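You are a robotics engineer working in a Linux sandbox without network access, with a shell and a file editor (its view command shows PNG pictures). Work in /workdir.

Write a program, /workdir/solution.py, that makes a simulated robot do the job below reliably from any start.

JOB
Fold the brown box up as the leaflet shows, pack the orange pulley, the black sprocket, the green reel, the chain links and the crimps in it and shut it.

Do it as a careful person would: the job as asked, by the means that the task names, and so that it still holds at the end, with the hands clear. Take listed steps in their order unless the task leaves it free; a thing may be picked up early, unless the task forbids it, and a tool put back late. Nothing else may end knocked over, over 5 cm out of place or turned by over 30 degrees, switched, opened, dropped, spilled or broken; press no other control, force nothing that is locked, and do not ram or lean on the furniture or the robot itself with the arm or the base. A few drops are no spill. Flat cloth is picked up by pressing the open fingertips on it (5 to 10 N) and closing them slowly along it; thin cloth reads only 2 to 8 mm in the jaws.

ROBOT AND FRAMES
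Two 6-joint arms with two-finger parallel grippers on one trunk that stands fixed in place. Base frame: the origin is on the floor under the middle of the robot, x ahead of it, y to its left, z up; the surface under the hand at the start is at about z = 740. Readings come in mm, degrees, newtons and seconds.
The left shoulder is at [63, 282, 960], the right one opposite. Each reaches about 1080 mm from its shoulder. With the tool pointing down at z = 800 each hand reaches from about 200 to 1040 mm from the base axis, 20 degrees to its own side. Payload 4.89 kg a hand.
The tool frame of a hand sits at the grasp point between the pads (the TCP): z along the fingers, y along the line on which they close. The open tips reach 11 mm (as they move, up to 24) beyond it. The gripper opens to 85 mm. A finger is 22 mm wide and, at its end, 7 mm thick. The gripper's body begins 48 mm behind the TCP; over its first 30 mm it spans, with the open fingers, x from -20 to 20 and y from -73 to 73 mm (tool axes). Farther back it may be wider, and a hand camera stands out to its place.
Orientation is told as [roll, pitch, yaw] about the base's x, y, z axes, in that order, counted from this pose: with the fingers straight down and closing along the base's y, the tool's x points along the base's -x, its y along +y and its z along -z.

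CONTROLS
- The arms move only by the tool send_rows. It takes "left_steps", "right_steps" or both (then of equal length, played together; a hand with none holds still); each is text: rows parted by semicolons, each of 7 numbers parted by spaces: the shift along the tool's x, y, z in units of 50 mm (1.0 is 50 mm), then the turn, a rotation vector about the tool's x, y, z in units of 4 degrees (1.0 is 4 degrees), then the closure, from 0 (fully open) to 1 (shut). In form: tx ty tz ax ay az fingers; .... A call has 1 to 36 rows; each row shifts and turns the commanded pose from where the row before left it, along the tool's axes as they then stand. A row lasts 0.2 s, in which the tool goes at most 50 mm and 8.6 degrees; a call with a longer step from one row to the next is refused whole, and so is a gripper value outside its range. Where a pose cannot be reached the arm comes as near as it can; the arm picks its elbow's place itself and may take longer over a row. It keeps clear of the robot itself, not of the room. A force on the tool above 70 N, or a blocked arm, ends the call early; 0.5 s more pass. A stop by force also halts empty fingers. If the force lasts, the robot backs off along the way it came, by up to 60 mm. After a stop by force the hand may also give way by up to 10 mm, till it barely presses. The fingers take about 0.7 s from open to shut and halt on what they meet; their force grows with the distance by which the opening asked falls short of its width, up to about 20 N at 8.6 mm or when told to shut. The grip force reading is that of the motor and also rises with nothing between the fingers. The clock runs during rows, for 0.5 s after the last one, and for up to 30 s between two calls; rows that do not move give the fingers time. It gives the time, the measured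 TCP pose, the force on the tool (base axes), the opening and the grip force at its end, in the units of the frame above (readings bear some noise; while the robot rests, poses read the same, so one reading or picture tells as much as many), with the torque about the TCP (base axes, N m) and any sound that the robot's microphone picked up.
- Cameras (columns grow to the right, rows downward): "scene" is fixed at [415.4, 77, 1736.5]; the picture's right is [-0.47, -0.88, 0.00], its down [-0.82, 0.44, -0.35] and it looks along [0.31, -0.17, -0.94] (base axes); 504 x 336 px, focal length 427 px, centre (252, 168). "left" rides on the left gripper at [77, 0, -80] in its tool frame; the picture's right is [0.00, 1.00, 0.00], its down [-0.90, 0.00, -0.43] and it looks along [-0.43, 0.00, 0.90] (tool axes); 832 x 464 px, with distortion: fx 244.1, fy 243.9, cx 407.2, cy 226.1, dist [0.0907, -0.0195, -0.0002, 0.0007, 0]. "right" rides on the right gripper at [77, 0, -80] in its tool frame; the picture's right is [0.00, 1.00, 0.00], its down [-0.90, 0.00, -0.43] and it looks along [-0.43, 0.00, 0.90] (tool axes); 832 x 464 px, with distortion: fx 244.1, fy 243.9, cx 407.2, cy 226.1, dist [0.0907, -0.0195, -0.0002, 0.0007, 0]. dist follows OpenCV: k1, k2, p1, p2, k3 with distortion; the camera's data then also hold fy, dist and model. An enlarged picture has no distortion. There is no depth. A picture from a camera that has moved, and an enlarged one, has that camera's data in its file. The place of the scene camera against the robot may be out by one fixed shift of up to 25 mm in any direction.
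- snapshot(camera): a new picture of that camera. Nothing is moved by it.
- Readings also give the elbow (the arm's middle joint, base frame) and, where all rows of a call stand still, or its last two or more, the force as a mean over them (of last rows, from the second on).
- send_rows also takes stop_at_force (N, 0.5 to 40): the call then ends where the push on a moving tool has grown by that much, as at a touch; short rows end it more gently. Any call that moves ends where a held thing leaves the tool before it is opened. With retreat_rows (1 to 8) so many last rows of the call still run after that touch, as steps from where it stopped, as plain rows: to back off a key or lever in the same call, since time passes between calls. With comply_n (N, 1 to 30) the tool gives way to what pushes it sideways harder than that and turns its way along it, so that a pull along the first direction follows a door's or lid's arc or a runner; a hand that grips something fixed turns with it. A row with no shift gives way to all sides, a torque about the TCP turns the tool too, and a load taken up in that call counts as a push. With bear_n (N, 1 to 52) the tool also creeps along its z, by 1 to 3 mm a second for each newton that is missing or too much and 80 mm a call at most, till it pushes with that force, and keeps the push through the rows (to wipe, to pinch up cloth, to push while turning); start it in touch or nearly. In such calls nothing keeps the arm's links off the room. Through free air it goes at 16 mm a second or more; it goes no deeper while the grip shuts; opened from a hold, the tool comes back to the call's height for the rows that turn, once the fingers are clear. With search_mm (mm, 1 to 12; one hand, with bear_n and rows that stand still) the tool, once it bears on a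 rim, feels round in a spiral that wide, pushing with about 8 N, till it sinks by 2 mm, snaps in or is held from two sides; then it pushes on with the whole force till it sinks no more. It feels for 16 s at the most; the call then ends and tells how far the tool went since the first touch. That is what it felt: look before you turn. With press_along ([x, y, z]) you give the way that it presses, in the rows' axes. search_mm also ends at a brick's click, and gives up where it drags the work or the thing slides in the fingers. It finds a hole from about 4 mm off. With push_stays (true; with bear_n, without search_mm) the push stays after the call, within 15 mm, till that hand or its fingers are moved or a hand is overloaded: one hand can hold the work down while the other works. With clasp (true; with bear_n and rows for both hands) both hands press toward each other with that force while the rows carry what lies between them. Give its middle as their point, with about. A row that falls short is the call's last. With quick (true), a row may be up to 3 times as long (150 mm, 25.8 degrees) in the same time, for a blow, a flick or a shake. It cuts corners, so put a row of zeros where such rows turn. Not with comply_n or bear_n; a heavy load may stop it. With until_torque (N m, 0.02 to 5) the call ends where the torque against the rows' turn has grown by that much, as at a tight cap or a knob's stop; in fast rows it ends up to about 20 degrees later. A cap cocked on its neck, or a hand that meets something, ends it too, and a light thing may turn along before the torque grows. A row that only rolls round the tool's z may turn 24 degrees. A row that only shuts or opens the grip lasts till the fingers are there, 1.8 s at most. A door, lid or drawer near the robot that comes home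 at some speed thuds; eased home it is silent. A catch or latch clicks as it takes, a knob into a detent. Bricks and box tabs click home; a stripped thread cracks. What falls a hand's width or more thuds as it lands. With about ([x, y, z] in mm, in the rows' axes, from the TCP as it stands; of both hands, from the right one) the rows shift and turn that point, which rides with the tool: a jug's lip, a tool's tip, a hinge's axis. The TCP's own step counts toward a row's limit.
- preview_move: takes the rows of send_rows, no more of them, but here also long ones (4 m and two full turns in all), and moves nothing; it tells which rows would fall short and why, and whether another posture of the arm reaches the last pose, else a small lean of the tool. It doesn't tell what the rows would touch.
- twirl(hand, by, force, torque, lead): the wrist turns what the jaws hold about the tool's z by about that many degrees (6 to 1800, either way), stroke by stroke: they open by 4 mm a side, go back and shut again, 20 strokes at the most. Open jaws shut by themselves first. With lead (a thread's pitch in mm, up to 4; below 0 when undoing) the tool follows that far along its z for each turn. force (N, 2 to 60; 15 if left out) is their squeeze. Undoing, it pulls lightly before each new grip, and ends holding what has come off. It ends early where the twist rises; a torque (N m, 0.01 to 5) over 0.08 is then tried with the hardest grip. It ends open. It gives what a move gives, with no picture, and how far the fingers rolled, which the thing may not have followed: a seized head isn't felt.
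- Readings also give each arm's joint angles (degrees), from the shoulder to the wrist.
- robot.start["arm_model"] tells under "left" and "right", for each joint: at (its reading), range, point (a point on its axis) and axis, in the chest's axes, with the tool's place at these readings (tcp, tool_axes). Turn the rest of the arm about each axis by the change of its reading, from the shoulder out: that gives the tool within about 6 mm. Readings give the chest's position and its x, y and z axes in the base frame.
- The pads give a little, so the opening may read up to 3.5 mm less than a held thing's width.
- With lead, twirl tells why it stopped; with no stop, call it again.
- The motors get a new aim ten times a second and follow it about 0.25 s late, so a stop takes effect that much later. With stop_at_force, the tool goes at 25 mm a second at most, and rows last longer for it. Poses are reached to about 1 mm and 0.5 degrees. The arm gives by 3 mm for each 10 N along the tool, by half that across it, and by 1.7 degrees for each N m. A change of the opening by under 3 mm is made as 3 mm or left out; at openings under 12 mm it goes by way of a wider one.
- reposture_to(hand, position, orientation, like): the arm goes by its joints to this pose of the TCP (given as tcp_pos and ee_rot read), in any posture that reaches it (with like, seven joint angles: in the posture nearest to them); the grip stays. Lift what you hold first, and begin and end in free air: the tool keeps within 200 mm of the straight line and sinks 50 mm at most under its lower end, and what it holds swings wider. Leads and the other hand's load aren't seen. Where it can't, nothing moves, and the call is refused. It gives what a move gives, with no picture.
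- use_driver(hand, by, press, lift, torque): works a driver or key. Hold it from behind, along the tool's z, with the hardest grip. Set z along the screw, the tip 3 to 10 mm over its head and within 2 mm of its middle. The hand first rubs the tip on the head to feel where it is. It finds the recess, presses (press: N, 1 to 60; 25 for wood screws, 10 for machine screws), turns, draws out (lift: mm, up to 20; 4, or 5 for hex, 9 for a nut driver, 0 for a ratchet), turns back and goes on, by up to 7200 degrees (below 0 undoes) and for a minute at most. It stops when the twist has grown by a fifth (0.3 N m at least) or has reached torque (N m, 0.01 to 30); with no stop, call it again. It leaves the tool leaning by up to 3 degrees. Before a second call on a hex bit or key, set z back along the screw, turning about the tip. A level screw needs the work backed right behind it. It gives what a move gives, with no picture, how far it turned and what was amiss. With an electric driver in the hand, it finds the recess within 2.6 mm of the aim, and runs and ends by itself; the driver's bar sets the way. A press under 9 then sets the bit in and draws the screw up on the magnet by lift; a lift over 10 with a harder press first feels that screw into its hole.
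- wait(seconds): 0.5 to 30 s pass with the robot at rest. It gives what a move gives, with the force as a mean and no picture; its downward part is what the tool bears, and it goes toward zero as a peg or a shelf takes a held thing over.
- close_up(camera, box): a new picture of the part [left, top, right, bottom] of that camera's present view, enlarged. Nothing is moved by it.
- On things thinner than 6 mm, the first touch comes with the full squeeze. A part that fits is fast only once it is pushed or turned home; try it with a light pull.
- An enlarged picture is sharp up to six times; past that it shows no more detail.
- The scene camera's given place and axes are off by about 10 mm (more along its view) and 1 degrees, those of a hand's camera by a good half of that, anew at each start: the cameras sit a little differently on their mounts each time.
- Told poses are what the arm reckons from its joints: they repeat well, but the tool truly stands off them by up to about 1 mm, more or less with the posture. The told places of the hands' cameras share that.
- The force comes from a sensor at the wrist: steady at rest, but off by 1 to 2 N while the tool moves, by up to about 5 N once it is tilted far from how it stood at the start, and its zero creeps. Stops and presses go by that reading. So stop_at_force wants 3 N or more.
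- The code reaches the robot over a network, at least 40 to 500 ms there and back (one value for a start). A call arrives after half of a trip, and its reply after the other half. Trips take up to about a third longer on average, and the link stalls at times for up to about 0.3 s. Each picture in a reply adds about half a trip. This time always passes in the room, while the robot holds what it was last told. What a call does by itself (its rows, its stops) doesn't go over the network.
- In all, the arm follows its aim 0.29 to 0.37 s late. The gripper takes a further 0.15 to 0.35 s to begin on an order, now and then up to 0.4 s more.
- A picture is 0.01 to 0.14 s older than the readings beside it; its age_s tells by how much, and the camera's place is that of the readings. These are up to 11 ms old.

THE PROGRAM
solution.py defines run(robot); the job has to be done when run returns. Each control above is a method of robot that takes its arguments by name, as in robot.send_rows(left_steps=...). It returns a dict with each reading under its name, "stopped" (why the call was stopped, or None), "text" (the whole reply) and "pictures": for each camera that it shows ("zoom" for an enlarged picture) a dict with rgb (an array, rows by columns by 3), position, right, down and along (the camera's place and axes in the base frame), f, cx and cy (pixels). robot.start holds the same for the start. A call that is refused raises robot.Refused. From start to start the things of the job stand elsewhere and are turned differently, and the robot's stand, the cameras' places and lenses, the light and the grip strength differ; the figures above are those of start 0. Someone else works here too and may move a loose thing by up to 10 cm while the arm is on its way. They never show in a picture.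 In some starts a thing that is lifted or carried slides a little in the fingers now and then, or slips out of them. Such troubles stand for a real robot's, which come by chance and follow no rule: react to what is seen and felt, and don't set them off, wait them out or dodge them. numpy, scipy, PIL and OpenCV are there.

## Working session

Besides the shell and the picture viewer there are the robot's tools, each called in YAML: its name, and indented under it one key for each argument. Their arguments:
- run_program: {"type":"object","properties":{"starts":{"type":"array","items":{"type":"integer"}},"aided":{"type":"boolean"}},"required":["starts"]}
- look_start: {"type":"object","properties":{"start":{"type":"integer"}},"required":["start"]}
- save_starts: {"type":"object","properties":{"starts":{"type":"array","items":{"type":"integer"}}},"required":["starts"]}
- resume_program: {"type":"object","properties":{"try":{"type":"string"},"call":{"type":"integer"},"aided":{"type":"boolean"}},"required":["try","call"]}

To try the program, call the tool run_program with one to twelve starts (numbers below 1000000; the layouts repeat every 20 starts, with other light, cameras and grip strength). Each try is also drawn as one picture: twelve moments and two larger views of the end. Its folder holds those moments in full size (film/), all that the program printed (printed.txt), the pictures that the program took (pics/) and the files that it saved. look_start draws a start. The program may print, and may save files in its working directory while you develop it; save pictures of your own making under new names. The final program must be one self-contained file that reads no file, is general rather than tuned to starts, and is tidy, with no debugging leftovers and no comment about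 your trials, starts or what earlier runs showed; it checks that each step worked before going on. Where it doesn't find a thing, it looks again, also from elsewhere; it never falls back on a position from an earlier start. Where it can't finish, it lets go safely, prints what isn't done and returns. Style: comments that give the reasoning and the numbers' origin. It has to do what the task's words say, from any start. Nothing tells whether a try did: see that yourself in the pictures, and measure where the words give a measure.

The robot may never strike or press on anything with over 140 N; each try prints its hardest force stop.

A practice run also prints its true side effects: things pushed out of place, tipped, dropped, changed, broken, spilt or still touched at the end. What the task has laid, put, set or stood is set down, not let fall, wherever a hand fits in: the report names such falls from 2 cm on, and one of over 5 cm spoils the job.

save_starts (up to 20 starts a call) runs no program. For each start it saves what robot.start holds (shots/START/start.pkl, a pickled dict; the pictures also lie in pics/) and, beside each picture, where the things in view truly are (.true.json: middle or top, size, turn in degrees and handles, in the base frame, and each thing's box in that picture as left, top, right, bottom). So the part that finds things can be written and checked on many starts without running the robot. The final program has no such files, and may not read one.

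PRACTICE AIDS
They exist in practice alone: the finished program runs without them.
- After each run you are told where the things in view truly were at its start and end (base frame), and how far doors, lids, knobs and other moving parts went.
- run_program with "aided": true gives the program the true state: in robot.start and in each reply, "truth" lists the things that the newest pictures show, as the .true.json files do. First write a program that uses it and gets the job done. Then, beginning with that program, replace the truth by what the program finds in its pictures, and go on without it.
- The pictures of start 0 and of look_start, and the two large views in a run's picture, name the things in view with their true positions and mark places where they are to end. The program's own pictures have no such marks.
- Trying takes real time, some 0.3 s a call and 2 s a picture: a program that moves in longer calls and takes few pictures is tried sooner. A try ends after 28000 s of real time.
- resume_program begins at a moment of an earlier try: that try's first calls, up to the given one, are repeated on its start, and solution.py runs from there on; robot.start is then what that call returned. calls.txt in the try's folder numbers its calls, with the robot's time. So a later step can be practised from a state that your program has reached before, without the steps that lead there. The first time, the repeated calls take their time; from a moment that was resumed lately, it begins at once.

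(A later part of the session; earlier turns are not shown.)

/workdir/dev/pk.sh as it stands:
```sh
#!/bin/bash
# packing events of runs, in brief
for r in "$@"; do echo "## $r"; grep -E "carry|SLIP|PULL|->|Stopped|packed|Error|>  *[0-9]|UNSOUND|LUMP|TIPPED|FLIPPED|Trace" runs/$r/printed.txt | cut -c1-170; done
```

run_program:
  starts: [306,309,311,313,314,315,316,318]
  aided: true

```text
start 306: the program ran to its end; ended at 1215 s after 479 calls; force stops 0; side effects: none; picture: runs/085_start306/film.png
truly, at the start (base frame, mm): brown box middle [738.0, -181.0, 741.0], turned 173.0 degrees; orange pulley middle [665.0, 170.0, 758.0], turned -90.0 degrees; brown box inside top [738.0, -182.0, 743.0], turned 173.0 degrees; black sprocket middle [705.0, 90.0, 758.0], turned -90.0 degrees; green reel middle [750.0, 170.0, 759.0], turned -90.0 degrees; chain links middle [795.0, 90.0, 759.0], turned -90.0 degrees; crimps middle [840.0, 170.0, 759.0], turned -90.0 degrees; brown box right back ear middle [614.0, -272.0, 741.0], turned to 0.0 degrees (shut 90.0, open 0.0); brown box back wall middle [726.0, -286.0, 741.0], turned to -0.0 degrees (shut 90.0, open 0.0); brown box right side middle [626.0, -167.0, 741.0], turned to 0.0 degrees (shut 90.0, open 0.0); brown box right lid wing middle [611.0, -376.0, 741.0], turned to 0.0 degrees (shut 90.0, open 0.0); brown box lid middle [714.0, -385.0, 741.0], turned to 0.0 degrees (shut 90.0, open 0.0); brown box right front ear middle [639.0, -61.0, 741.0], turned to -0.0 degrees (shut 90.0, open 0.0); brown box left back ear middle [838.0, -298.0, 741.0], turned to 0.0 degrees (shut 90.0, open 0.0); brown box front wall middle [751.0, -76.0, 741.0], turned to -0.0 degrees (shut 90.0, open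 0.0); brown box left side middle [851.0, -194.0, 741.0], turned to 0.0 degrees (shut 90.0, open 0.0)
truly, at the end (base frame, mm): brown box lid middle [635.0, -102.0, 786.0], turned to 92.0 degrees (shut 90.0, open 0.0); brown box wall top middle [637.0, -19.0, 790.0], turned to 80.3 degrees (shut 90.0, open 0.0); brown box right lid wing middle [549.0, -97.0, 768.0], turned to 87.8 degrees (shut 90.0, open 0.0); brown box right side middle [546.0, -95.0, 766.0], turned to 89.7 degrees (shut 90.0, open 0.0); brown box inner wall middle [637.0, -23.0, 767.0], turned to 98.7 degrees (shut 90.0, open 0.0); brown box lid flap middle [637.0, -26.0, 763.0], turned to 88.3 degrees (shut 90.0, open 0.0); brown box front wall middle [637.0, -16.0, 766.0], turned to 89.5 degrees (shut 90.0, open 0.0); brown box right back ear middle [570.0, -172.0, 766.0], turned to 94.7 degrees (shut 90.0, open 0.0); brown box back wall middle [632.0, -179.0, 766.0], turned to 90.5 degrees (shut 90.0, open 0.0); brown box left side middle [724.0, -100.0, 766.0], turned to 89.6 degrees (shut 90.0, open 0.0); goods board middle [750.0, 130.0, 745.0], turned -90.0 degrees; box leaflet middle [965.0, -124.0, 885.0], turned -89.0 degrees
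truly, parts that move: brown box right back ear turns from 90 (shut) to 0 (open) degrees: 0 at the start, -10.3 to 172 on the way, 94.7 at the end; brown box back wall turns from 90 (shut) to 0 (open) degrees: -0 at the start, -0.1 to 90.5 on the way, 90.5 at the end; brown box right side turns from 90 (shut) to 0 (open) degrees: 0 at the start, -0.1 to 139.5 on the way, 89.7 at the end; brown box right lid wing turns from 90 (shut) to 0 (open) degrees: 0 at the start, -3.7 to 112.2 on the way, 87.8 at the end; brown box lid turns from 90 (shut) to 0 (open) degrees: 0 at the start, -3.2 to 92 on the way, 92 at the end; brown box right front ear turns from 90 (shut) to 0 (open) degrees: -0 at the start, -10.3 to 163 on the way, 89.6 at the end; brown box left back ear turns from 90 (shut) to 0 (open) degrees: 0 at the start, -11.7 to 172 on the way, 93.5 at the end; brown box front wall turns from 90 (shut) to 0 (open) degrees: -0 at the start, -0 to 90.3 on the way, 89.5 at the end

start 309: the program ran to its end; ended at 1032 s after 459 calls; force stops 0; side effects: none; picture: runs/085_start309/film.png
truly, at the start (base frame, mm): brown box middle [647.0, -154.0, 741.0], turned 170.0 degrees; orange pulley middle [565.0, 220.0, 758.0], turned -90.0 degrees; brown box inside top [647.0, -156.0, 743.0], turned 170.0 degrees; black sprocket middle [605.0, 140.0, 758.0], turned -90.0 degrees; green reel middle [650.0, 220.0, 759.0], turned -90.0 degrees; chain links middle [695.0, 140.0, 759.0], turned -90.0 degrees; crimps middle [740.0, 220.0, 759.0], turned -90.0 degrees; duster middle [724.0, 479.0, 760.0], its own corners [[654.0, 393.0, 741.0], [752.0, 436.0, 741.0], [819.0, 598.0, 758.0], [701.0, 412.0, 798.0]], 27% lying open; brown box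 right side middle [536.0, -135.0, 741.0], turned to 0.0 degrees (shut 90.0, open 0.0); brown box right back ear middle [517.0, -238.0, 741.0], turned to 0.0 degrees (shut 90.0, open 0.0); brown box back wall middle [628.0, -259.0, 741.0], turned to -0.0 degrees (shut 90.0, open 0.0); goods board middle [650.0, 180.0, 745.0], turned -90.0 degrees; brown box right front ear middle [555.0, -29.0, 741.0], turned to -0.0 degrees (shut 90.0, open 0.0); brown box front wall middle [666.0, -50.0, 741.0], turned to -0.0 degrees (shut 90.0, open 0.0); brown box right lid wing middle [509.0, -342.0, 741.0], turned to 0.0 degrees (shut 90.0, open 0.0); brown box lid middle [611.0, -358.0, 741.0], turned to 0.0 degrees (shut 90.0, open 0.0)
truly, at the end (base frame, mm): brown box lid middle [535.0, -52.0, 786.0], turned to 92.0 degrees (shut 90.0, open 0.0); brown box wall top middle [536.0, 31.0, 790.0], turned to 80.6 degrees (shut 90.0, open 0.0); brown box right lid wing middle [450.0, -48.0, 768.0], turned to 87.8 degrees (shut 90.0, open 0.0); brown box right side middle [446.0, -46.0, 766.0], turned to 89.5 degrees (shut 90.0, open 0.0); brown box inner wall middle [536.0, 27.0, 767.0], turned to 98.5 degrees (shut 90.0, open 0.0); brown box lid flap middle [536.0, 24.0, 763.0], turned to 88.3 degrees (shut 90.0, open 0.0); brown box front wall middle [536.0, 34.0, 766.0], turned to 89.5 degrees (shut 90.0, open 0.0); brown box right back ear middle [472.0, -124.0, 766.0], turned to 91.8 degrees (shut 90.0, open 0.0); brown box back wall middle [534.0, -129.0, 766.0], turned to 90.4 degrees (shut 90.0, open 0.0); brown box left side middle [624.0, -49.0, 766.0], turned to 89.7 degrees (shut 90.0, open 0.0); goods board middle [650.0, 180.0, 745.0], turned -90.0 degrees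; box leaflet middle [876.0, -125.0, 885.0], turned -89.0 degrees
truly, parts that move: brown box right side turns from 90 (shut) to 0 (open) degrees: 0 at the start, -0.2 to 138.3 on the way, 89.5 at the end; brown box right back ear turns from 90 (shut) to 0 (open) degrees: 0 at the start, -7.8 to 172 on the way, 91.8 at the end; brown box back wall turns from 90 (shut) to 0 (open) degrees: -0 at the start, -0.1 to 90.4 on the way, 90.4 at the end; brown box right front ear turns from 90 (shut) to 0 (open) degrees: -0 at the start, -7.8 to 164.8 on the way, 89.6 at the end; brown box front wall turns from 90 (shut) to 0 (open) degrees: -0 at the start, -0 to 90.6 on the way, 89.5 at the end; brown box right lid wing turns from 90 (shut) to 0 (open) degrees: 0 at the start, -2.2 to 112 on the way, 87.8 at the end; brown box lid turns from 90 (shut) to 0 (open) degrees: 0 at the start, -1.9 to 92 on the way, 92 at the end; brown box left side turns from 90 (shut) to 0 (open) degrees: 0 at the start, 0 to 139.9 on the way, 89.7 at the end

start 311: the program ran to its end; ended at 1340 s after 565 calls; force stops 0; side effects: none; picture: runs/085_start311/film.png
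truly, at the start (base frame, mm): brown box middle [716.0, -173.0, 741.0], turned 179.0 degrees; orange pulley middle [665.0, 170.0, 758.0], turned -90.0 degrees; brown box inside top [716.0, -175.0, 743.0], turned 179.0 degrees; black sprocket middle [705.0, 90.0, 758.0], turned -90.0 degrees; green reel middle [750.0, 170.0, 759.0], turned -90.0 degrees; chain links middle [795.0, 90.0, 759.0], turned -90.0 degrees; crimps middle [840.0, 170.0, 759.0], turned -90.0 degrees; brown box right side middle [603.0, -171.0, 741.0], turned to 0.0 degrees (shut 90.0, open 0.0); brown box right back ear middle [601.0, -276.0, 741.0], turned to 0.0 degrees (shut 90.0, open 0.0); brown box back wall middle [714.0, -279.0, 741.0], turned to -0.0 degrees (shut 90.0, open 0.0); brown box right front ear middle [605.0, -64.0, 741.0], turned to -0.0 degrees (shut 90.0, open 0.0); brown box right lid wing middle [609.0, -381.0, 741.0], turned to 0.0 degrees (shut 90.0, open 0.0); brown box front wall middle [718.0, -68.0, 741.0], turned to -0.0 degrees (shut 90.0, open 0.0); brown box lid middle [712.0, -380.0, 741.0], turned to 0.0 degrees (shut 90.0, open 0.0); brown box left side middle [830.0, -175.0, 741.0], turned to 0.0 degrees (shut 90.0, open 0.0); brown box left back ear middle [827.0, -281.0, 741.0], turned to 0.0 degrees (shut 90.0, open 0.0)
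truly, at the end (base frame, mm): brown box middle [659.0, -46.0, 741.0], turned 174.0 degrees; orange pulley middle [690.0, -72.0, 765.0], turned -21.0 degrees; brown box inside top [659.0, -48.0, 743.0], turned 174.0 degrees; black sprocket middle [606.0, -65.0, 751.0], turned -18.0 degrees; green reel middle [652.0, -36.0, 752.0], turned -2.0 degrees; chain links middle [650.0, -36.0, 770.0], turned -21.0 degrees; crimps middle [706.0, -22.0, 752.0], turned -52.0 degrees; brown box right lid wing middle [552.0, -177.0, 852.0], turned to 65.5 degrees (shut 90.0, open 0.0); brown box lid flap middle [640.0, -221.0, 919.0], turned to 84.1 degrees (shut 90.0, open 0.0); brown box right side middle [571.0, -37.0, 766.0], turned to 91.1 degrees (shut 90.0, open 0.0); brown box wall top middle [668.0, 32.0, 790.0], turned to 80.9 degrees (shut 90.0, open 0.0); brown box right back ear middle [590.0, -115.0, 765.0], turned to 94.5 degrees (shut 90.0, open 0.0); brown box lid middle [642.0, -200.0, 841.0], turned to 18.9 degrees (shut 90.0, open 0.0); brown box inner wall middle [667.0, 28.0, 767.0], turned to 98.1 degrees (shut 90.0, open 0.0); brown box front wall middle [668.0, 35.0, 766.0], turned to 89.5 degrees (shut 90.0, open 0.0); brown box back wall middle [648.0, -145.0, 758.0], turned to 42.1 degrees (shut 90.0, open 0.0)
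truly, parts that move: brown box right side turns from 90 (shut) to 0 (open) degrees: 0 at the start, -0.2 to 138.6 on the way, 91.1 at the end; brown box right back ear turns from 90 (shut) to 0 (open) degrees: 0 at the start, -8.5 to 172 on the way, 94.5 at the end; brown box back wall turns from 90 (shut) to 0 (open) degrees: -0 at the start, -0.1 to 42.5 on the way, 42.1 at the end; brown box right front ear turns from 90 (shut) to 0 (open) degrees: -0 at the start, -8.5 to 164.4 on the way, 89.6 at the end; brown box right lid wing turns from 90 (shut) to 0 (open) degrees: 0 at the start, 0 to 112 on the way, 65.5 at the end; brown box front wall turns from 90 (shut) to 0 (open) degrees: -0 at the start, -0 to 90.5 on the way, 89.5 at the end; brown box lid turns from 90 (shut) to 0 (open) degrees: 0 at the start, -2.4 to 40.8 on the way, 18.9 at the end; brown box left side turns from 90 (shut) to 0 (open) degrees: 0 at the start, 0 to 140 on the way, 88.8 at the end

start 313: the program ran to its end; ended at 1299 s after 506 calls; force stops 0; side effects: none; picture: runs/085_start313/film.png
truly, at the start (base frame, mm): brown box middle [661.0, -192.0, 741.0], turned -173.0 degrees; orange pulley middle [615.0, 170.0, 758.0], turned -90.0 degrees; brown box inside top [661.0, -194.0, 743.0], turned -173.0 degrees; black sprocket middle [655.0, 90.0, 758.0], turned -90.0 degrees; green reel middle [700.0, 170.0, 759.0], turned -90.0 degrees; chain links middle [745.0, 90.0, 759.0], turned -90.0 degrees; crimps middle [790.0, 170.0, 759.0], turned -90.0 degrees; brown box back wall middle [674.0, -297.0, 741.0], turned to -0.0 degrees (shut 90.0, open 0.0); brown box left back ear middle [786.0, -284.0, 741.0], turned to 0.0 degrees (shut 90.0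, open 0.0); brown box lid middle [685.0, -397.0, 741.0], turned to 0.0 degrees (shut 90.0, open 0.0); brown box left lid wing middle [788.0, -388.0, 741.0], turned to 0.0 degrees (shut 90.0, open 0.0); box leaflet middle [921.0, -172.0, 885.0], turned -89.0 degrees; brown box right back ear middle [561.0, -310.0, 741.0], turned to 0.0 degrees (shut 90.0, open 0.0); brown box left side middle [774.0, -179.0, 741.0], turned to 0.0 degrees (shut 90.0, open 0.0); brown box right lid wing middle [584.0, -412.0, 741.0], turned to 0.0 degrees (shut 90.0, open 0.0); brown box right side middle [549.0, -206.0, 741.0], turned to 0.0 degrees (shut 90.0, open 0.0)
truly, at the end (base frame, mm): brown box lid middle [590.0, -94.0, 786.0], turned to 92.0 degrees (shut 90.0, open 0.0); brown box wall top middle [591.0, -11.0, 790.0], turned to 80.3 degrees (shut 90.0, open 0.0); brown box right lid wing middle [505.0, -90.0, 768.0], turned to 87.8 degrees (shut 90.0, open 0.0); brown box right side middle [501.0, -88.0, 766.0], turned to 89.6 degrees (shut 90.0, open 0.0); brown box inner wall middle [591.0, -14.0, 767.0], turned to 98.7 degrees (shut 90.0, open 0.0); brown box lid flap middle [591.0, -18.0, 763.0], turned to 88.3 degrees (shut 90.0, open 0.0); brown box front wall middle [591.0, -7.0, 766.0], turned to 89.5 degrees (shut 90.0, open 0.0); brown box right back ear middle [526.0, -165.0, 766.0], turned to 92.6 degrees (shut 90.0, open 0.0); brown box back wall middle [589.0, -171.0, 766.0], turned to 90.5 degrees (shut 90.0, open 0.0); brown box left side middle [679.0, -91.0, 766.0], turned to 89.9 degrees (shut 90.0, open 0.0); goods board middle [700.0, 130.0, 745.0], turned -90.0 degrees; box leaflet middle [921.0, -172.0, 885.0], turned -89.0 degrees
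truly, parts that move: brown box back wall turns from 90 (shut) to 0 (open) degrees: -0 at the start, -0.1 to 90.5 on the way, 90.5 at the end; brown box left back ear turns from 90 (shut) to 0 (open) degrees: 0 at the start, -10.5 to 172 on the way, 93.5 at the end; brown box lid turns from 90 (shut) to 0 (open) degrees: 0 at the start, -1.7 to 92 on the way, 92 at the end; brown box left lid wing turns from 90 (shut) to 0 (open) degrees: 0 at the start, 0 to 146.6 on the way, 87.8 at the end; brown box right back ear turns from 90 (shut) to 0 (open) degrees: 0 at the start, -11.4 to 172 on the way, 92.6 at the end; brown box left side turns from 90 (shut) to 0 (open) degrees: 0 at the start, 0 to 139.6 on the way, 89.9 at the end; brown box right lid wing turns from 90 (shut) to 0 (open) degrees: 0 at the start, 0 to 110.7 on the way, 87.8 at the end; brown box right side turns from 90 (shut) to 0 (open) degrees: 0 at the start, -0.4 to 140 on the way, 89.6 at the end

start 314: the program ran to its end; ended at 1005 s after 475 calls; force stops 0; side effects: none; picture: runs/085_start314/film.png
truly, at the start (base frame, mm): brown box middle [738.0, -91.0, 741.0], turned 159.0 degrees; orange pulley middle [665.0, 270.0, 758.0], turned -90.0 degrees; brown box inside top [738.0, -92.0, 743.0], turned 159.0 degrees; black sprocket middle [705.0, 190.0, 758.0], turned -90.0 degrees; green reel middle [750.0, 270.0, 759.0], turned -90.0 degrees; chain links middle [795.0, 190.0, 759.0], turned -90.0 degrees; crimps middle [840.0, 270.0, 759.0], turned -90.0 degrees; brown box right back ear middle [595.0, -148.0, 741.0], turned to 0.0 degrees (shut 90.0, open 0.0); brown box right lid wing middle [567.0, -249.0, 741.0], turned to 0.0 degrees (shut 90.0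, open 0.0); brown box right side middle [633.0, -50.0, 741.0], turned to 0.0 degrees (shut 90.0, open 0.0); brown box back wall middle [700.0, -189.0, 741.0], turned to -0.0 degrees (shut 90.0, open 0.0); brown box lid middle [664.0, -283.0, 741.0], turned to 0.0 degrees (shut 90.0, open 0.0); goods board middle [750.0, 230.0, 745.0], turned -90.0 degrees; brown box right front ear middle [672.0, 50.0, 741.0], turned to -0.0 degrees (shut 90.0, open 0.0); brown box lid flap middle [630.0, -373.0, 741.0], turned to 0.0 degrees (shut 90.0, open 0.0); brown box front wall middle [776.0, 8.0, 741.0], turned to -0.0 degrees (shut 90.0, open 0.0)
truly, at the end (base frame, mm): brown box middle [633.0, 1.0, 741.0], turned -180.0 degrees; orange pulley middle [680.0, -22.0, 751.0], turned 179.0 degrees; brown box inside top [633.0, 0.0, 743.0], turned -180.0 degrees; black sprocket middle [643.0, 78.0, 800.0], turned -94.0 degrees; green reel middle [750.0, 270.0, 759.0], turned -90.0 degrees; chain links middle [795.0, 190.0, 759.0], turned -90.0 degrees; crimps middle [840.0, 270.0, 759.0], turned -90.0 degrees; brown box wall top middle [632.0, 80.0, 790.0], turned to 84.5 degrees (shut 90.0, open 0.0); brown box lid flap middle [633.0, -206.0, 901.0], turned to 83.7 degrees (shut 90.0, open 0.0); brown box inner wall middle [633.0, 76.0, 767.0], turned to 94.6 degrees (shut 90.0, open 0.0); brown box left side middle [722.0, 2.0, 766.0], turned to 88.9 degrees (shut 90.0, open 0.0); brown box front wall middle [632.0, 83.0, 766.0], turned to 89.4 degrees (shut 90.0, open 0.0); brown box right lid wing middle [541.0, -157.0, 844.0], turned to 65.0 degrees (shut 90.0, open 0.0); brown box left back ear middle [695.0, -75.0, 766.0], turned to 92.5 degrees (shut 90.0, open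 0.0); brown box left lid wing middle [718.0, -156.0, 845.0], turned to 87.1 degrees (shut 90.0, open 0.0); brown box right side middle [543.0, 1.0, 766.0], turned to 88.9 degrees (shut 90.0, open 0.0)
truly, parts that move: brown box right back ear turns from 90 (shut) to 0 (open) degrees: 0 at the start, -8.2 to 172 on the way, 92.7 at the end; brown box right lid wing turns from 90 (shut) to 0 (open) degrees: 0 at the start, -1.6 to 111.3 on the way, 65 at the end; brown box right side turns from 90 (shut) to 0 (open) degrees: 0 at the start, -0.3 to 138.5 on the way, 88.9 at the end; brown box back wall turns from 90 (shut) to 0 (open) degrees: -0 at the start, -0.1 to 42.5 on the way, 42.4 at the end; brown box lid turns from 90 (shut) to 0 (open) degrees: 0 at the start, -4.1 to 17.2 on the way, 5 at the end; brown box right front ear turns from 90 (shut) to 0 (open) degrees: -0 at the start, -8.2 to 163.4 on the way, 89.6 at the end; brown box lid flap turns from 90 (shut) to 0 (open) degrees: 0 at the start, 0 to 141.7 on the way, 83.7 at the end; brown box front wall turns from 90 (shut) to 0 (open) degrees: -0 at the start, -0 to 90.1 on the way, 89.4 at the end

start 315: the program ran to its end; ended at 1073 s after 476 calls; force stops 0; side effects: none; picture: runs/085_start315/film.png
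truly, at the start (base frame, mm): brown box middle [686.0, -177.0, 741.0], turned -172.0 degrees; orange pulley middle [615.0, 170.0, 758.0], turned -90.0 degrees; brown box inside top [686.0, -179.0, 743.0], turned -172.0 degrees; black sprocket middle [655.0, 90.0, 758.0], turned -90.0 degrees; green reel middle [700.0, 170.0, 759.0], turned -90.0 degrees; chain links middle [745.0, 90.0, 759.0], turned -90.0 degrees; crimps middle [790.0, 170.0, 759.0], turned -90.0 degrees; goods board middle [700.0, 130.0, 745.0], turned -90.0 degrees; brown box right side middle [574.0, -193.0, 741.0], turned to 0.0 degrees (shut 90.0, open 0.0); brown box right back ear middle [589.0, -297.0, 741.0], turned to 0.0 degrees (shut 90.0, open 0.0); brown box right front ear middle [559.0, -87.0, 741.0], turned to -0.0 degrees (shut 90.0, open 0.0); duster middle [774.0, 429.0, 760.0], its own corners [[704.0, 343.0, 741.0], [802.0, 386.0, 741.0], [869.0, 548.0, 758.0], [751.0, 362.0, 798.0]], 27% lying open; brown box inner wall middle [663.0, -19.0, 741.0], turned to 0.0 degrees (shut 90.0, open 0.0); brown box back wall middle [701.0, -282.0, 741.0], turned to -0.0 degrees (shut 90.0, open 0.0); brown box right lid wing middle [613.0, -399.0, 741.0], turned to 0.0 degrees (shut 90.0, open 0.0); brown box wall top middle [667.0, -45.0, 741.0], turned to -0.0 degrees (shut 90.0, open 0.0)
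truly, at the end (base frame, mm): brown box lid middle [584.0, -105.0, 786.0], turned to 92.1 degrees (shut 90.0, open 0.0); brown box wall top middle [584.0, -22.0, 790.0], turned to 81.2 degrees (shut 90.0, open 0.0); brown box right lid wing middle [499.0, -103.0, 768.0], turned to 87.8 degrees (shut 90.0, open 0.0); brown box right side middle [495.0, -100.0, 766.0], turned to 89.5 degrees (shut 90.0, open 0.0); brown box inner wall middle [584.0, -25.0, 767.0], turned to 97.8 degrees (shut 90.0, open 0.0); brown box lid flap middle [584.0, -29.0, 763.0], turned to 88.2 degrees (shut 90.0, open 0.0); brown box front wall middle [584.0, -18.0, 766.0], turned to 89.5 degrees (shut 90.0, open 0.0); brown box back wall middle [584.0, -181.0, 766.0], turned to 90.4 degrees (shut 90.0, open 0.0); brown box left side middle [673.0, -100.0, 766.0], turned to 89.5 degrees (shut 90.0, open 0.0); goods board middle [700.0, 130.0, 745.0], turned -90.0 degrees; box leaflet middle [914.0, -101.0, 885.0], turned -90.0 degrees
truly, parts that move: brown box right side turns from 90 (shut) to 0 (open) degrees: 0 at the start, -0.7 to 138.5 on the way, 89.5 at the end; brown box right back ear turns from 90 (shut) to 0 (open) degrees: 0 at the start, -8.2 to 172 on the way, 91.6 at the end; brown box right front ear turns from 90 (shut) to 0 (open) degrees: -0 at the start, -8.2 to 163.9 on the way, 89.6 at the end; brown box inner wall turns from 90 (shut) to 0 (open) degrees: 0 at the start, 0 to 109.2 on the way, 97.8 at the end; brown box back wall turns from 90 (shut) to 0 (open) degrees: -0 at the start, -0.1 to 90.4 on the way, 90.4 at the end; brown box right lid wing turns from 90 (shut) to 0 (open) degrees: 0 at the start, 0 to 111.6 on the way, 87.8 at the end; brown box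 wall top turns from 90 (shut) to 0 (open) degrees: -0 at the start, -0 to 98.2 on the way, 81.2 at the end; brown box front wall turns from 90 (shut) to 0 (open) degrees: -0 at the start, -0 to 90.6 on the way, 89.5 at the end

start 316: the program ran to its end; ended at 1208 s after 535 calls; force stops 0; side effects: none; picture: runs/085_start316/film.png
truly, at the start (base frame, mm): brown box middle [625.0, -151.0, 741.0], turned -170.0 degrees; orange pulley middle [565.0, 220.0, 758.0], turned -90.0 degrees; brown box inside top [625.0, -152.0, 743.0], turned -170.0 degrees; black sprocket middle [605.0, 140.0, 758.0], turned -90.0 degrees; green reel middle [650.0, 220.0, 759.0], turned -90.0 degrees; chain links middle [695.0, 140.0, 759.0], turned -90.0 degrees; crimps middle [740.0, 220.0, 759.0], turned -90.0 degrees; goods board middle [650.0, 180.0, 745.0], turned -90.0 degrees; box leaflet middle [875.0, -150.0, 885.0], turned -91.0 degrees; brown box back wall middle [643.0, -255.0, 741.0], turned to -0.0 degrees (shut 90.0, open 0.0); brown box left side middle [736.0, -131.0, 741.0], turned to 0.0 degrees (shut 90.0, open 0.0); brown box left back ear middle [754.0, -235.0, 741.0], turned to 0.0 degrees (shut 90.0, open 0.0); brown box right side middle [513.0, -170.0, 741.0], turned to 0.0 degrees (shut 90.0, open 0.0); brown box right back ear middle [531.0, -273.0, 741.0], turned to 0.0 degrees (shut 90.0, open 0.0); brown box front wall middle [607.0, -46.0, 741.0], turned to -0.0 degrees (shut 90.0, open 0.0); brown box lid middle [660.0, -354.0, 741.0], turned to 0.0 degrees (shut 90.0, open 0.0)
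truly, at the end (base frame, mm): brown box lid middle [534.0, -54.0, 787.0], turned to 91.4 degrees (shut 90.0, open 0.0); brown box wall top middle [532.0, 29.0, 790.0], turned to 85.7 degrees (shut 90.0, open 0.0); brown box right lid wing middle [448.0, -54.0, 768.0], turned to 87.8 degrees (shut 90.0, open 0.0); brown box right side middle [444.0, -52.0, 766.0], turned to 89.4 degrees (shut 90.0, open 0.0); brown box inner wall middle [532.0, 25.0, 766.0], turned to 93.4 degrees (shut 90.0, open 0.0); brown box lid flap middle [532.0, 22.0, 765.0], turned to 89.0 degrees (shut 90.0, open 0.0); brown box front wall middle [532.0, 32.0, 766.0], turned to 89.4 degrees (shut 90.0, open 0.0); brown box right back ear middle [473.0, -128.0, 766.0], turned to 92.4 degrees (shut 90.0, open 0.0); brown box back wall middle [535.0, -131.0, 766.0], turned to 90.5 degrees (shut 90.0, open 0.0); brown box left side middle [623.0, -48.0, 766.0], turned to 89.5 degrees (shut 90.0, open 0.0); goods board middle [650.0, 180.0, 745.0], turned -90.0 degrees; box leaflet middle [875.0, -150.0, 885.0], turned -91.0 degrees
truly, parts that move: brown box back wall turns from 90 (shut) to 0 (open) degrees: -0 at the start, -0.1 to 90.5 on the way, 90.5 at the end; brown box left side turns from 90 (shut) to 0 (open) degrees: 0 at the start, 0 to 139.8 on the way, 89.5 at the end; brown box left back ear turns from 90 (shut) to 0 (open) degrees: 0 at the start, -10.9 to 172 on the way, 92.7 at the end; brown box right side turns from 90 (shut) to 0 (open) degrees: 0 at the start, -0.2 to 138.3 on the way, 89.4 at the end; brown box right back ear turns from 90 (shut) to 0 (open) degrees: 0 at the start, -8 to 172 on the way, 92.4 at the end; brown box front wall turns from 90 (shut) to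 0 (open) degrees: -0 at the start, -0 to 90.6 on the way, 89.4 at the end; brown box lid turns from 90 (shut) to 0 (open) degrees: 0 at the start, -0.3 to 91.4 on the way, 91.4 at the end; brown box left lid wing turns from 90 (shut) to 0 (open) degrees: 0 at the start, 0 to 148.9 on the way, 88.2 at the end

start 318: the program ran to its end; ended at 1031 s after 452 calls; force stops 0; side effects: none; picture: runs/085_start318/film.png
truly, at the start (base frame, mm): brown box middle [754.0, -194.0, 741.0], turned -177.0 degrees; orange pulley middle [665.0, 170.0, 758.0], turned -90.0 degrees; brown box inside top [754.0, -195.0, 743.0], turned -177.0 degrees; black sprocket middle [705.0, 90.0, 758.0], turned -90.0 degrees; green reel middle [750.0, 170.0, 759.0], turned -90.0 degrees; chain links middle [795.0, 90.0, 759.0], turned -90.0 degrees; crimps middle [840.0, 170.0, 759.0], turned -90.0 degrees; brown box right side middle [641.0, -200.0, 741.0], turned to 0.0 degrees (shut 90.0, open 0.0); brown box right back ear middle [647.0, -305.0, 741.0], turned to 0.0 degrees (shut 90.0, open 0.0); brown box right front ear middle [636.0, -92.0, 741.0], turned to -0.0 degrees (shut 90.0, open 0.0); brown box back wall middle [760.0, -299.0, 741.0], turned to -0.0 degrees (shut 90.0, open 0.0); brown box right lid wing middle [663.0, -408.0, 741.0], turned to 0.0 degrees (shut 90.0, open 0.0); goods board middle [750.0, 130.0, 745.0], turned -90.0 degrees; brown box front wall middle [749.0, -88.0, 741.0], turned to -0.0 degrees (shut 90.0, open 0.0); duster middle [824.0, 429.0, 760.0], its own corners [[754.0, 343.0, 741.0], [852.0, 386.0, 741.0], [919.0, 548.0, 758.0], [801.0, 362.0, 798.0]], 27% lying open; brown box wall top middle [747.0, -61.0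, 741.0], turned to -0.0 degrees (shut 90.0, open 0.0)
truly, at the end (base frame, mm): brown box lid middle [638.0, -105.0, 786.0], turned to 92.2 degrees (shut 90.0, open 0.0); brown box wall top middle [636.0, -22.0, 790.0], turned to 81.1 degrees (shut 90.0, open 0.0); brown box right lid wing middle [553.0, -105.0, 768.0], turned to 87.8 degrees (shut 90.0, open 0.0); brown box right side middle [549.0, -103.0, 766.0], turned to 89.5 degrees (shut 90.0, open 0.0); brown box inner wall middle [636.0, -26.0, 767.0], turned to 97.9 degrees (shut 90.0, open 0.0); brown box lid flap middle [636.0, -29.0, 763.0], turned to 88.0 degrees (shut 90.0, open 0.0); brown box front wall middle [636.0, -19.0, 766.0], turned to 89.5 degrees (shut 90.0, open 0.0); brown box right back ear middle [577.0, -179.0, 766.0], turned to 91.6 degrees (shut 90.0, open 0.0); brown box back wall middle [640.0, -182.0, 766.0], turned to 90.2 degrees (shut 90.0, open 0.0); brown box left side middle [727.0, -98.0, 766.0], turned to 89.5 degrees (shut 90.0, open 0.0); goods board middle [750.0, 130.0, 745.0], turned -90.0 degrees; box leaflet middle [972.0, -132.0, 885.0], turned -88.0 degrees
truly, parts that move: brown box right side turns from 90 (shut) to 0 (open) degrees: 0 at the start, -0.3 to 138.8 on the way, 89.5 at the end; brown box right back ear turns from 90 (shut) to 0 (open) degrees: 0 at the start, -8.8 to 172 on the way, 91.6 at the end; brown box right front ear turns from 90 (shut) to 0 (open) degrees: -0 at the start, -8.8 to 163.6 on the way, 89.6 at the end; brown box back wall turns from 90 (shut) to 0 (open) degrees: -0 at the start, -0.1 to 90.2 on the way, 90.2 at the end; brown box right lid wing turns from 90 (shut) to 0 (open) degrees: 0 at the start, 0 to 110.8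 on the way, 87.8 at the end; brown box front wall turns from 90 (shut) to 0 (open) degrees: -0 at the start, -0 to 90.5 on the way, 89.5 at the end; brown box wall top turns from 90 (shut) to 0 (open) degrees: -0 at the start, -0 to 97.9 on the way, 81.1 at the end; brown box lid turns from 90 (shut) to 0 (open) degrees: 0 at the start, -2.1 to 92.2 on the way, 92.2 at the end
```

```bash
cd /workdir; bash dev/pk.sh 085_start311 | cut -c1-150 | tail -48; sed -n '/== shut_lid/,$p' runs/085_start311/printed.txt | cut -c1-200; bash dev/pk.sh 085_start314 | cut -c1-150 | tail -30;  bash dev/pk.sh 085_start316 | cut -c1-150 | tail -22
```

```text
    298 in pull TIPPED(34,-20,3) e1.0 y0
    300 in pull TIPPED(35,-21,3) e0.9 y-2
    302 in pull TIPPED(35,-20,3) e1.0 y-1
    309 in pull TIPPED(35,-20,3) e0.9 y2
    311 in pull TIPPED(34,-20,3) e1.1 y-0
    313 in pull TIPPED(35,-20,3) e0.4 y-1
    322 in pull TIPPED(34,-20,3) e1.0 y0
    324 in pull TIPPED(35,-21,3) e0.7 y-1
    326 in pull TIPPED(35,-20,3) e1.1 y-0
   carry black sprocket lean 15 way 15 from [ 13. 163.  18.]
   -> True
    346 in pull TIPPED(34,-20,3) e0.9 y1 spro(-50,-22,3) e0.5
   carry green reel lean 15 way 75 from [121. 268.  15.]
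   SLIP green reel [ 67. 135.  74.]
    363 in pull TIPPED(34,-20,3) e1.2 y1 spro(-50,-22,3) e0.6
    365 in pull TIPPED(35,-20,3) e0.9 y-0 spro(-50,-23,3) e0.8
    367 in pull TIPPED(35,-20,3) e1.1 y-1
   carry green reel lean 15 way 0 from [ 70. 136.   5.]
   -> True
    387 in pull TIPPED(35,-20,3) e0.8 y2 spro(-49,-23,3) e0.9 reel(-11,-43,3) e0.3
    389 in pull TIPPED(35,-20,3) e0.8 y1 spro(-49,-23,3) e0.9 reel(-11,-43,3) e0.5
    396 in pull TIPPED(32,-19,3) e1.4 y1 spro(-50,-22,3) e0.7 reel(-13,-42,3) e0.5
   carry green reel lean 15 way 90 from [-13. -42.   8.]
   -> True
    411 in pull TIPPED(33,-20,3) e0.3 y0 spro(-50,-22,3) e1.0 reel(-10,10,3) e1.5
   carry chain links lean 15 way 90 from [164. 189.  15.]
   SLIP chain links [105. 118.  74.]
    428 in pull TIPPED(33,-19,3) e0.9 y0 spro(-51,-22,3) e0.6 reel(-9,10,3) e1.2
    430 in pull TIPPED(31,-20,3) e0.7 y-0 spro(-52,-23,3) e1.1 reel(-11,10,3) e0.9
    432 in pull TIPPED(35,-20,3) e0.7 y-0 reel(-7,10,3) e0.1
   carry chain links lean 15 way 90 from [107. 119.   5.]
   -> True
    452 in pull TIPPED(33,-19,3) e0.7 y3 spro(-50,-22,3) e0.8 link(-4,12,3) e7.0 y-2
   carry crimps lean 15 way 90 from [210. 268.  15.]
   SLIP crimps [92. 95. 74.]
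    469 in pull TIPPED(33,-20,3) e0.1 y2 spro(-50,-22,3) e0.7 link(-3,12,3) e7.2 y-2
    471 in pull TIPPED(31,-20,3) e0.8 y-2 spro(-53,-24,3) e0.5 link(-10,2,3) e7.6 y3
    473 in pull TIPPED(35,-20,3) e0.4 y1 link(-3,12,3) e6.1 y-2
   carry crimps lean 15 way 0 from [120. 119.   5.]
   -> True
    493 in pull TIPPED(33,-20,3) e0.2 y2 spro(-50,-22,3) e0.9 link(-3,12,3) e7.4 y-1 crim(47,31,3) e2.8 y0
    495 in pull TIPPED(33,-20,3) e0.5 y2 spro(-51,-22,3) e1.1 link(-3,12,3) e7.6 y-0 crim(47,31,3) e3.0 y-0
    497 in pull TIPPED(32,-20,3) e0.5 y-1 spro(-53,-24,3) e0.9 link(-10,2,3) e7.4 y3 crim(43,30,3) e0.9 y0
    499 in pull TIPPED(35,-20,3) e0.7 y1 link(-2,12,3) e7.2 y-1 crim(48,31,3) e3.2 y-0
   > 523 ['shut_lid:1646', 'bring_lid_down:1625'] stopped in row 4 (right hand): the held thing left the tool; the commanded pose is now the
   > 540 ['shut_lid:1646', 'bring_lid_down:1625'] stopped in row 4 (right hand): the held thing left the tool; the commanded pose is now the
   > 555 ['bring_lid_down:1619', 'let_up:839'] stopped in row 4 (right hand): the held thing left the tool; the commanded pose is now the
Stopped: the lid does not stay shut. Not done: shut lid.
== shut_lid call 511 t 1158
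  513 l (143, 0) [632.5 -98.8   0.8] err [-0.5  1.   0. ] 
   > 523 ['shut_lid:1646', 'bring_lid_down:1625'] stopped in row 4 (right hand): the held thing left the tool; the commanded pose is now the
  528 l (138, 5) [640.1 -80.2  -0.4] err [-1.  -0.4  0.2] nw 88/66 nbe 78/94 lid -5/18
  530 l (144, 0) [640.2 -78.7  -0.6] err [-0.9  1.1 -0. ] 
   > 540 ['shut_lid:1646', 'bring_lid_down:1625'] stopped in row 4 (right hand): the held thing left the tool; the commanded pose is now the
  545 l (128, 6) [648.5 -63.9  -3.2] err [-0.4 -0.7  0.3] nw 88/66 nbe 78/94 lid -2/19
  547 l (142, 0) [648.7 -62.6  -3.3] err [-0.2  0.6  0.2] 
   > 555 ['bring_lid_down:1619', 'let_up:839'] stopped in row 4 (right hand): the held thing left the tool; the commanded pose is now the
  562 l (79, 6) [658.3 -47.   -6. ] err [-1.  -0.9 -0.1] nw 88/66 nbe 78/94 lid -4/19
Stopped: the lid does not stay shut. Not done: shut lid.
  565 end [658.3 -47.   -6. ] err [-0.8 -0.6  0.2] nbe 78/94 lid 38/19
calls 565 t 1339.2 cpu 72
                                                                                                                                                                                                        
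## 085_start314
   > 27 ['drag:994', 'let_up:839'] stopped in row 3 (right hand): the held thing left the tool; the commanded pose is now the
   > 145 ['fold_front_wall:1253', 'roll_inner_wall:1216'] stopped in row 1 (left hand): the held thing left the tool; the commanded pose is now the 
   > 151 ['seat_tabs:1235', 'bear:830'] heard: click, click
   carry orange pulley lean 15 way 75 from [ 31. 269.  15.]
   SLIP orange pulley [42. 81. 74.]
   carry orange pulley lean 15 way 0 from [ 50. 131.   5.]
   -> True
   carry black sprocket lean 15 way 75 from [ 73. 189.  18.]
   SLIP black sprocket [ 8. 76. 74.]
    352 out spro FLIPPED(-4,100,0) e27.3 reel(119,272,10) e3.9 link(164,190,10) e1.6 y3
    445 out spro FLIPPED(-3,99,0) e26.7 reel(119,272,10) e3.7 link(164,190,10) e2.2 y3
Stopped: the black sprocket cannot be packed. Not done: pack, shut lid.
   -> True
    401 in pull(44,-25,3) e0.5 spro TIPPED(-49,-21,3) e1.2 y-90
    403 in pull(43,-25,3) e0.9 spro TIPPED(-49,-21,3) e1.7 y89
   carry chain links lean 15 way 90 from [167. 186.  15.]
   SLIP chain links [37. 41. 74.]
    422 in pull(45,-25,3) e0.9 spro TIPPED(-49,-21,3) e1.8 y-89 link(39,42,3) e0.6 y-1
   carry chain links lean 0 way 90 from [39. 42. 12.]
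   -> True
    437 in pull(44,-25,3) e0.7 spro TIPPED(-49,-21,3) e1.7 y89 link(28,32,3) e1.1 y-2
   carry crimps lean 15 way 90 from [215. 264.  15.]
   SLIP crimps [ 71. 127.  74.]
    454 in pull(44,-25,3) e0.8 spro TIPPED(-49,-21,3) e1.6 y90 link(28,32,3) e1.1 y-1
    456 in pull(43,-25,3) e1.0 spro TIPPED(-49,-21,3) e1.3 y88 link(27,31,3) e1.7 y-1
   PULL crimps 463
    470 in pull(45,-26,3) e1.1 spro TIPPED(-49,-22,3) e1.6 y90 link(29,32,3) e1.5 y-2
    472 in pull(43,-25,3) e1.2 spro TIPPED(-49,-21,3) e1.0 y87 link(27,31,3) e1.7 y-1
   carry crimps lean 15 way 0 from [ 86. 125.   5.]
   -> True
    494 in pull(44,-25,3) e0.6 spro TIPPED(-50,-21,3) e1.8 y-88 link(29,32,3) e1.2 y-1 crim(-25,25,3) e1.2 y-2
    496 in pull(45,-25,3) e0.9 spro TIPPED(-49,-21,3) e1.4 y87 link(28,32,3) e1.4 y-1 crim(-25,25,3) e1.4 y-1
    498 in pull(43,-25,3) e1.0 spro TIPPED(-49,-20,3) e2.1 y89 link(28,31,3) e1.9 y-1 crim(-26,24,3) e2.2 y-0
The box is folded, packed and shut.
```

```bash
cd /workdir; awk '$1>=511 && $1<=527' runs/085_start311/trace.txt | cut -c1-210; echo; awk '$1>=430' runs/085_start318/trace.txt | cut -c1-210; python3 - <<'EOF'
from PIL import Image
import glob
f=sorted(glob.glob('/workdir/runs/085_start311/pics/*left.png'))
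print([x[-12:] for x in f[-9:]])
ims=[Image.open(x) for x in (f[-10],f[-6],f[-5],f[-4])]
W=Image.new('RGB',(1664,928))
for i,m in enumerate(ims): W.paste(m,(832*(i%2),464*(i//2)))
W.save('/workdir/dev/m.png')
EOF
```

```text
512 t1162 bring_lid_down:1608 look:920 | l tip [ -0.4 129.1 150.3] aim [ -0. 130. 150.] F [-0.3  0.  -0.5] w 0.0 g 33  
514 t1167 shut_lid:1646 bring_lid_down:1610 | r tip [ -31.4 -258.8   73.5] aim [ -31.  -258.7   73.1] F [-0.2 -0.4  1.3] w 0.0 g 32  
515 t1169 shut_lid:1646 bring_lid_down:1614 | l tip [ 9.9 79.5 58.2] aim [10.  79.5 59. ] F [-0.2  1.1  0.9] w 0.0 g 34  
516 t1172 shut_lid:1646 bring_lid_down:1615 | l tip [ 9.8 79.6 51.1] aim [10.  79.5 48. ] F [-0.3 -0.6  0. ] w 0.0 g 32  ['stopped in row 6 (left hand): the force on the tool changed ']
517 t1175 bring_lid_down:1616 bear:830 | l tip [ 9.8 79.1 50.5] aim [ 9.8 79.6 51.1] F [-5.4  1.6 20.7] w 0.0 g 32  
518 t1183 bring_lid_down:1617 tuck_wings:1591 | r tip [-31.5 -41.6 164.6] aim [-31.  -41.4 163.8] F [ 0.2 -2.  -0.5] w 0.0 g 32 lid=22 
519 t1187 bring_lid_down:1617 tuck_wings:1593 | r tip [-59.7 -36.1 153.9] aim [-58.3 -35.1 152.9] F [-3.2 -1.   0.2] w 60.4 g 1 nw=81 
520 t1191 bring_lid_down:1617 tuck_wings:1595 | r tip [-58.9   3.9 132.1] aim [-58.3  28.5 101.1] F [-1.3 -3.3  1.7] w 61.2 g 3 fw=90 nw=85 lid=41 ['stopped in row 16 (right hand): the force on the tool change'
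521 t1193 bring_lid_down:1619 let_up:839 | l tip [ 9.6 79.3 65.7] aim [10.5 79.4 75.4] F [-0.3 -0.2 -1.2] w 0.0 g 34 BOX[635.  -96.8   0.8]  
522 t1195 shut_lid:1646 bring_lid_down:1620 | l tip [ 10.2 150.1 100.6] aim [ 10. 150. 100.] F [ 0.4 -0.   0.4] w 0.0 g 34 nbe=94 
523 t1196 shut_lid:1646 bring_lid_down:1625 | r tip [-57.9  -4.5 177.4] aim [-58.8 -16.  231.9] F [-1.3  0.1  0.8] w 60.0 g 0 BOX[640.9 -79.6  -0.3] nw=67 lid=28 ['stopped in row 4 (right hand): the held thing 
524 t1198 shut_lid:1646 bring_lid_down:1625 | r tip [-59.1 -16.3 232.2] aim [-58.8 -16.  231.9] F [-0.1  0.3 -0.1] w 60.0 g 0 nw=66 
525 t1202 bring_lid_down:1626 park:979 | r tip [-120.2 -259.7  219.5] aim [-120. -260.  220.] F [ 0.3  0.7 -0.8] w 60.0 g 0  
526 t1213 shut_lid:1647 lid_is_shut:1632 | l tip [ 10.2 149.9 100.5] aim [ 10.2 150.1 100.6] F [ 0.   0.1 -0.1] w 0.0 g 34 r tip [-120.2 -259.6  219.5] aim [-120.2 -259.7  219.5] F [-0.  -0.1 -0.2] w 60.0 g 0  
527 t1217 gauge:933 look:920 | l tip [-60.  20. 140.] aim [-60.  20. 140.] F [ 0.3 -0.3  0.6] w 0.0 g 34 lid=18 

430 t952 bring_lid_down:1608 look:920 | l tip [ -0.7 130.3 150.3] aim [  0. 130. 150.] F [ 0.7 -1.4  0.3] w 0.0 g 29  
432 t957 shut_lid:1646 bring_lid_down:1610 | r tip [ -31.5 -257.6   73.9] aim [ -31.  -258.7   73.1] F [-2.5  1.   1.2] w 0.0 g 28  
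433 t959 shut_lid:1646 bring_lid_down:1614 | l tip [ 8.9 79.8 58.6] aim [10.  79.5 59. ] F [-0.1  0.2  0.2] w 0.0 g 28  
434 t961 shut_lid:1646 bring_lid_down:1615 | l tip [10.1 79.9 50.6] aim [10.  79.5 48. ] F [0.2 0.4 0.5] w 0.0 g 26  ['stopped in row 6 (left hand): the force on the tool changed ']
435 t965 bring_lid_down:1616 bear:830 | l tip [10.2 78.7 50.1] aim [10.1 79.9 50.6] F [-4.5  2.2 20.3] w 0.0 g 27  
436 t973 bring_lid_down:1617 tuck_wings:1591 | r tip [-31.6 -41.7 164.8] aim [-31.  -41.4 163.8] F [ 1.9 -2.   0.4] w 0.0 g 26 lid=23 
437 t977 bring_lid_down:1617 tuck_wings:1593 | r tip [-59.8 -35.7 154.1] aim [-58.3 -35.1 152.9] F [-2.9 -4.2 -0.4] w 61.2 g 2 nw=84 
438 t982 bring_lid_down:1617 tuck_wings:1595 | r tip [-58.8  27.3 102.7] aim [-58.3  28.5 101.1] F [-1.4 -5.3  0.7] w 61.2 g 2 nw=88 lid=58 
439 t987 bring_lid_down:1617 tuck_wings:1599 | r tip [-31.5  21.2 113.8] aim [-31.   22.3 111.9] F [ 2.2 -1.4  1.3] w 0.0 g 26  
440 t990 shut_lid:1646 bring_lid_down:1617 | r tip [-31.3  36.   74.4] aim [-31.   37.2  72.7] F [ 1.1 -1.7  2. ] w 0.0 g 26 flap=101 lid=80 
441 t992 bring_lid_down:1619 let_up:839 | l tip [ 9.9 80.1 65.6] aim [11.  79.5 75.2] F [-0.3  1.4 -0.2] w 0.0 g 27 flap=96 
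442 t993 shut_lid:1646 bring_lid_down:1620 | l tip [ 10.4 149.3 100. ] aim [ 10. 150. 100.] F [ 0.2 -0.7 -1. ] w 0.0 g 28  
443 t996 shut_lid:1646 bring_lid_down:1622 | r tip [-30.7  37.9  51.1] aim [-31.   39.4  45.6] F [-2.1 -0.5 11.6] w 0.0 g 26 lid=92 flap=88 
444 t1006 shut_lid:1646 bring_lid_down:1623 | l tip [ 10.3 149.1 100.2] aim [ 10.4 149.3 100. ] F [ 0.   0.3 -0.1] w 0.0 g 29 r tip [-30.6  37.9  51.1] aim [-31.   39.4  45.6] F [-1.9 -0.2 10.8] w 0.0 g 26  
445 t1009 shut_lid:1646 bring_lid_down:1625 | r tip [-30.3  18.7 146.9] aim [-31.   19.4 145.6] F [ 1.1 -0.4 -0.5] w 0.0 g 27  
446 t1012 bring_lid_down:1626 park:979 | r tip [-120.9 -259.7  219.2] aim [-120. -260.  220.] F [ 1.  -0.4 -0.7] w 0.0 g 27  
447 t1023 shut_lid:1647 lid_is_shut:1632 | l tip [ 10.5 149.1 100. ] aim [ 10.4 149.3 100. ] F [ 0.1 -0.5  0.5] w 0.0 g 29 r tip [-120.9 -259.6  219.2] aim [-120.9 -259.7  219.2] F [0.1 0.1 0.3] w 0.0 g 27  
448 t1027 gauge:933 look:920 | l tip [-60.7  19.6 139.4] aim [-60.  20. 140.] F [-0.1  1.   0.8] w 0.0 g 29  
450 t1029 withdraw:1660 let_up:839 | l tip [-61.1  21.3 185.3] aim [-61.3  21.4 185. ] F [-0.4 -0.6 -0.6] w 0.0 g 29  
451 t1031 withdraw:1660 let_up:839 | r tip [-121.  -257.8  243.5] aim [-121.1 -258.   244.2] F [-0.6 -0.6 -1.2] w 0.0 g 27  
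['563_left.png', '565_left.png', '568_left.png', '570_left.png', '585_left.png', '588_left.png', '603_left.png', '605_left.png', '621_left.png']
```

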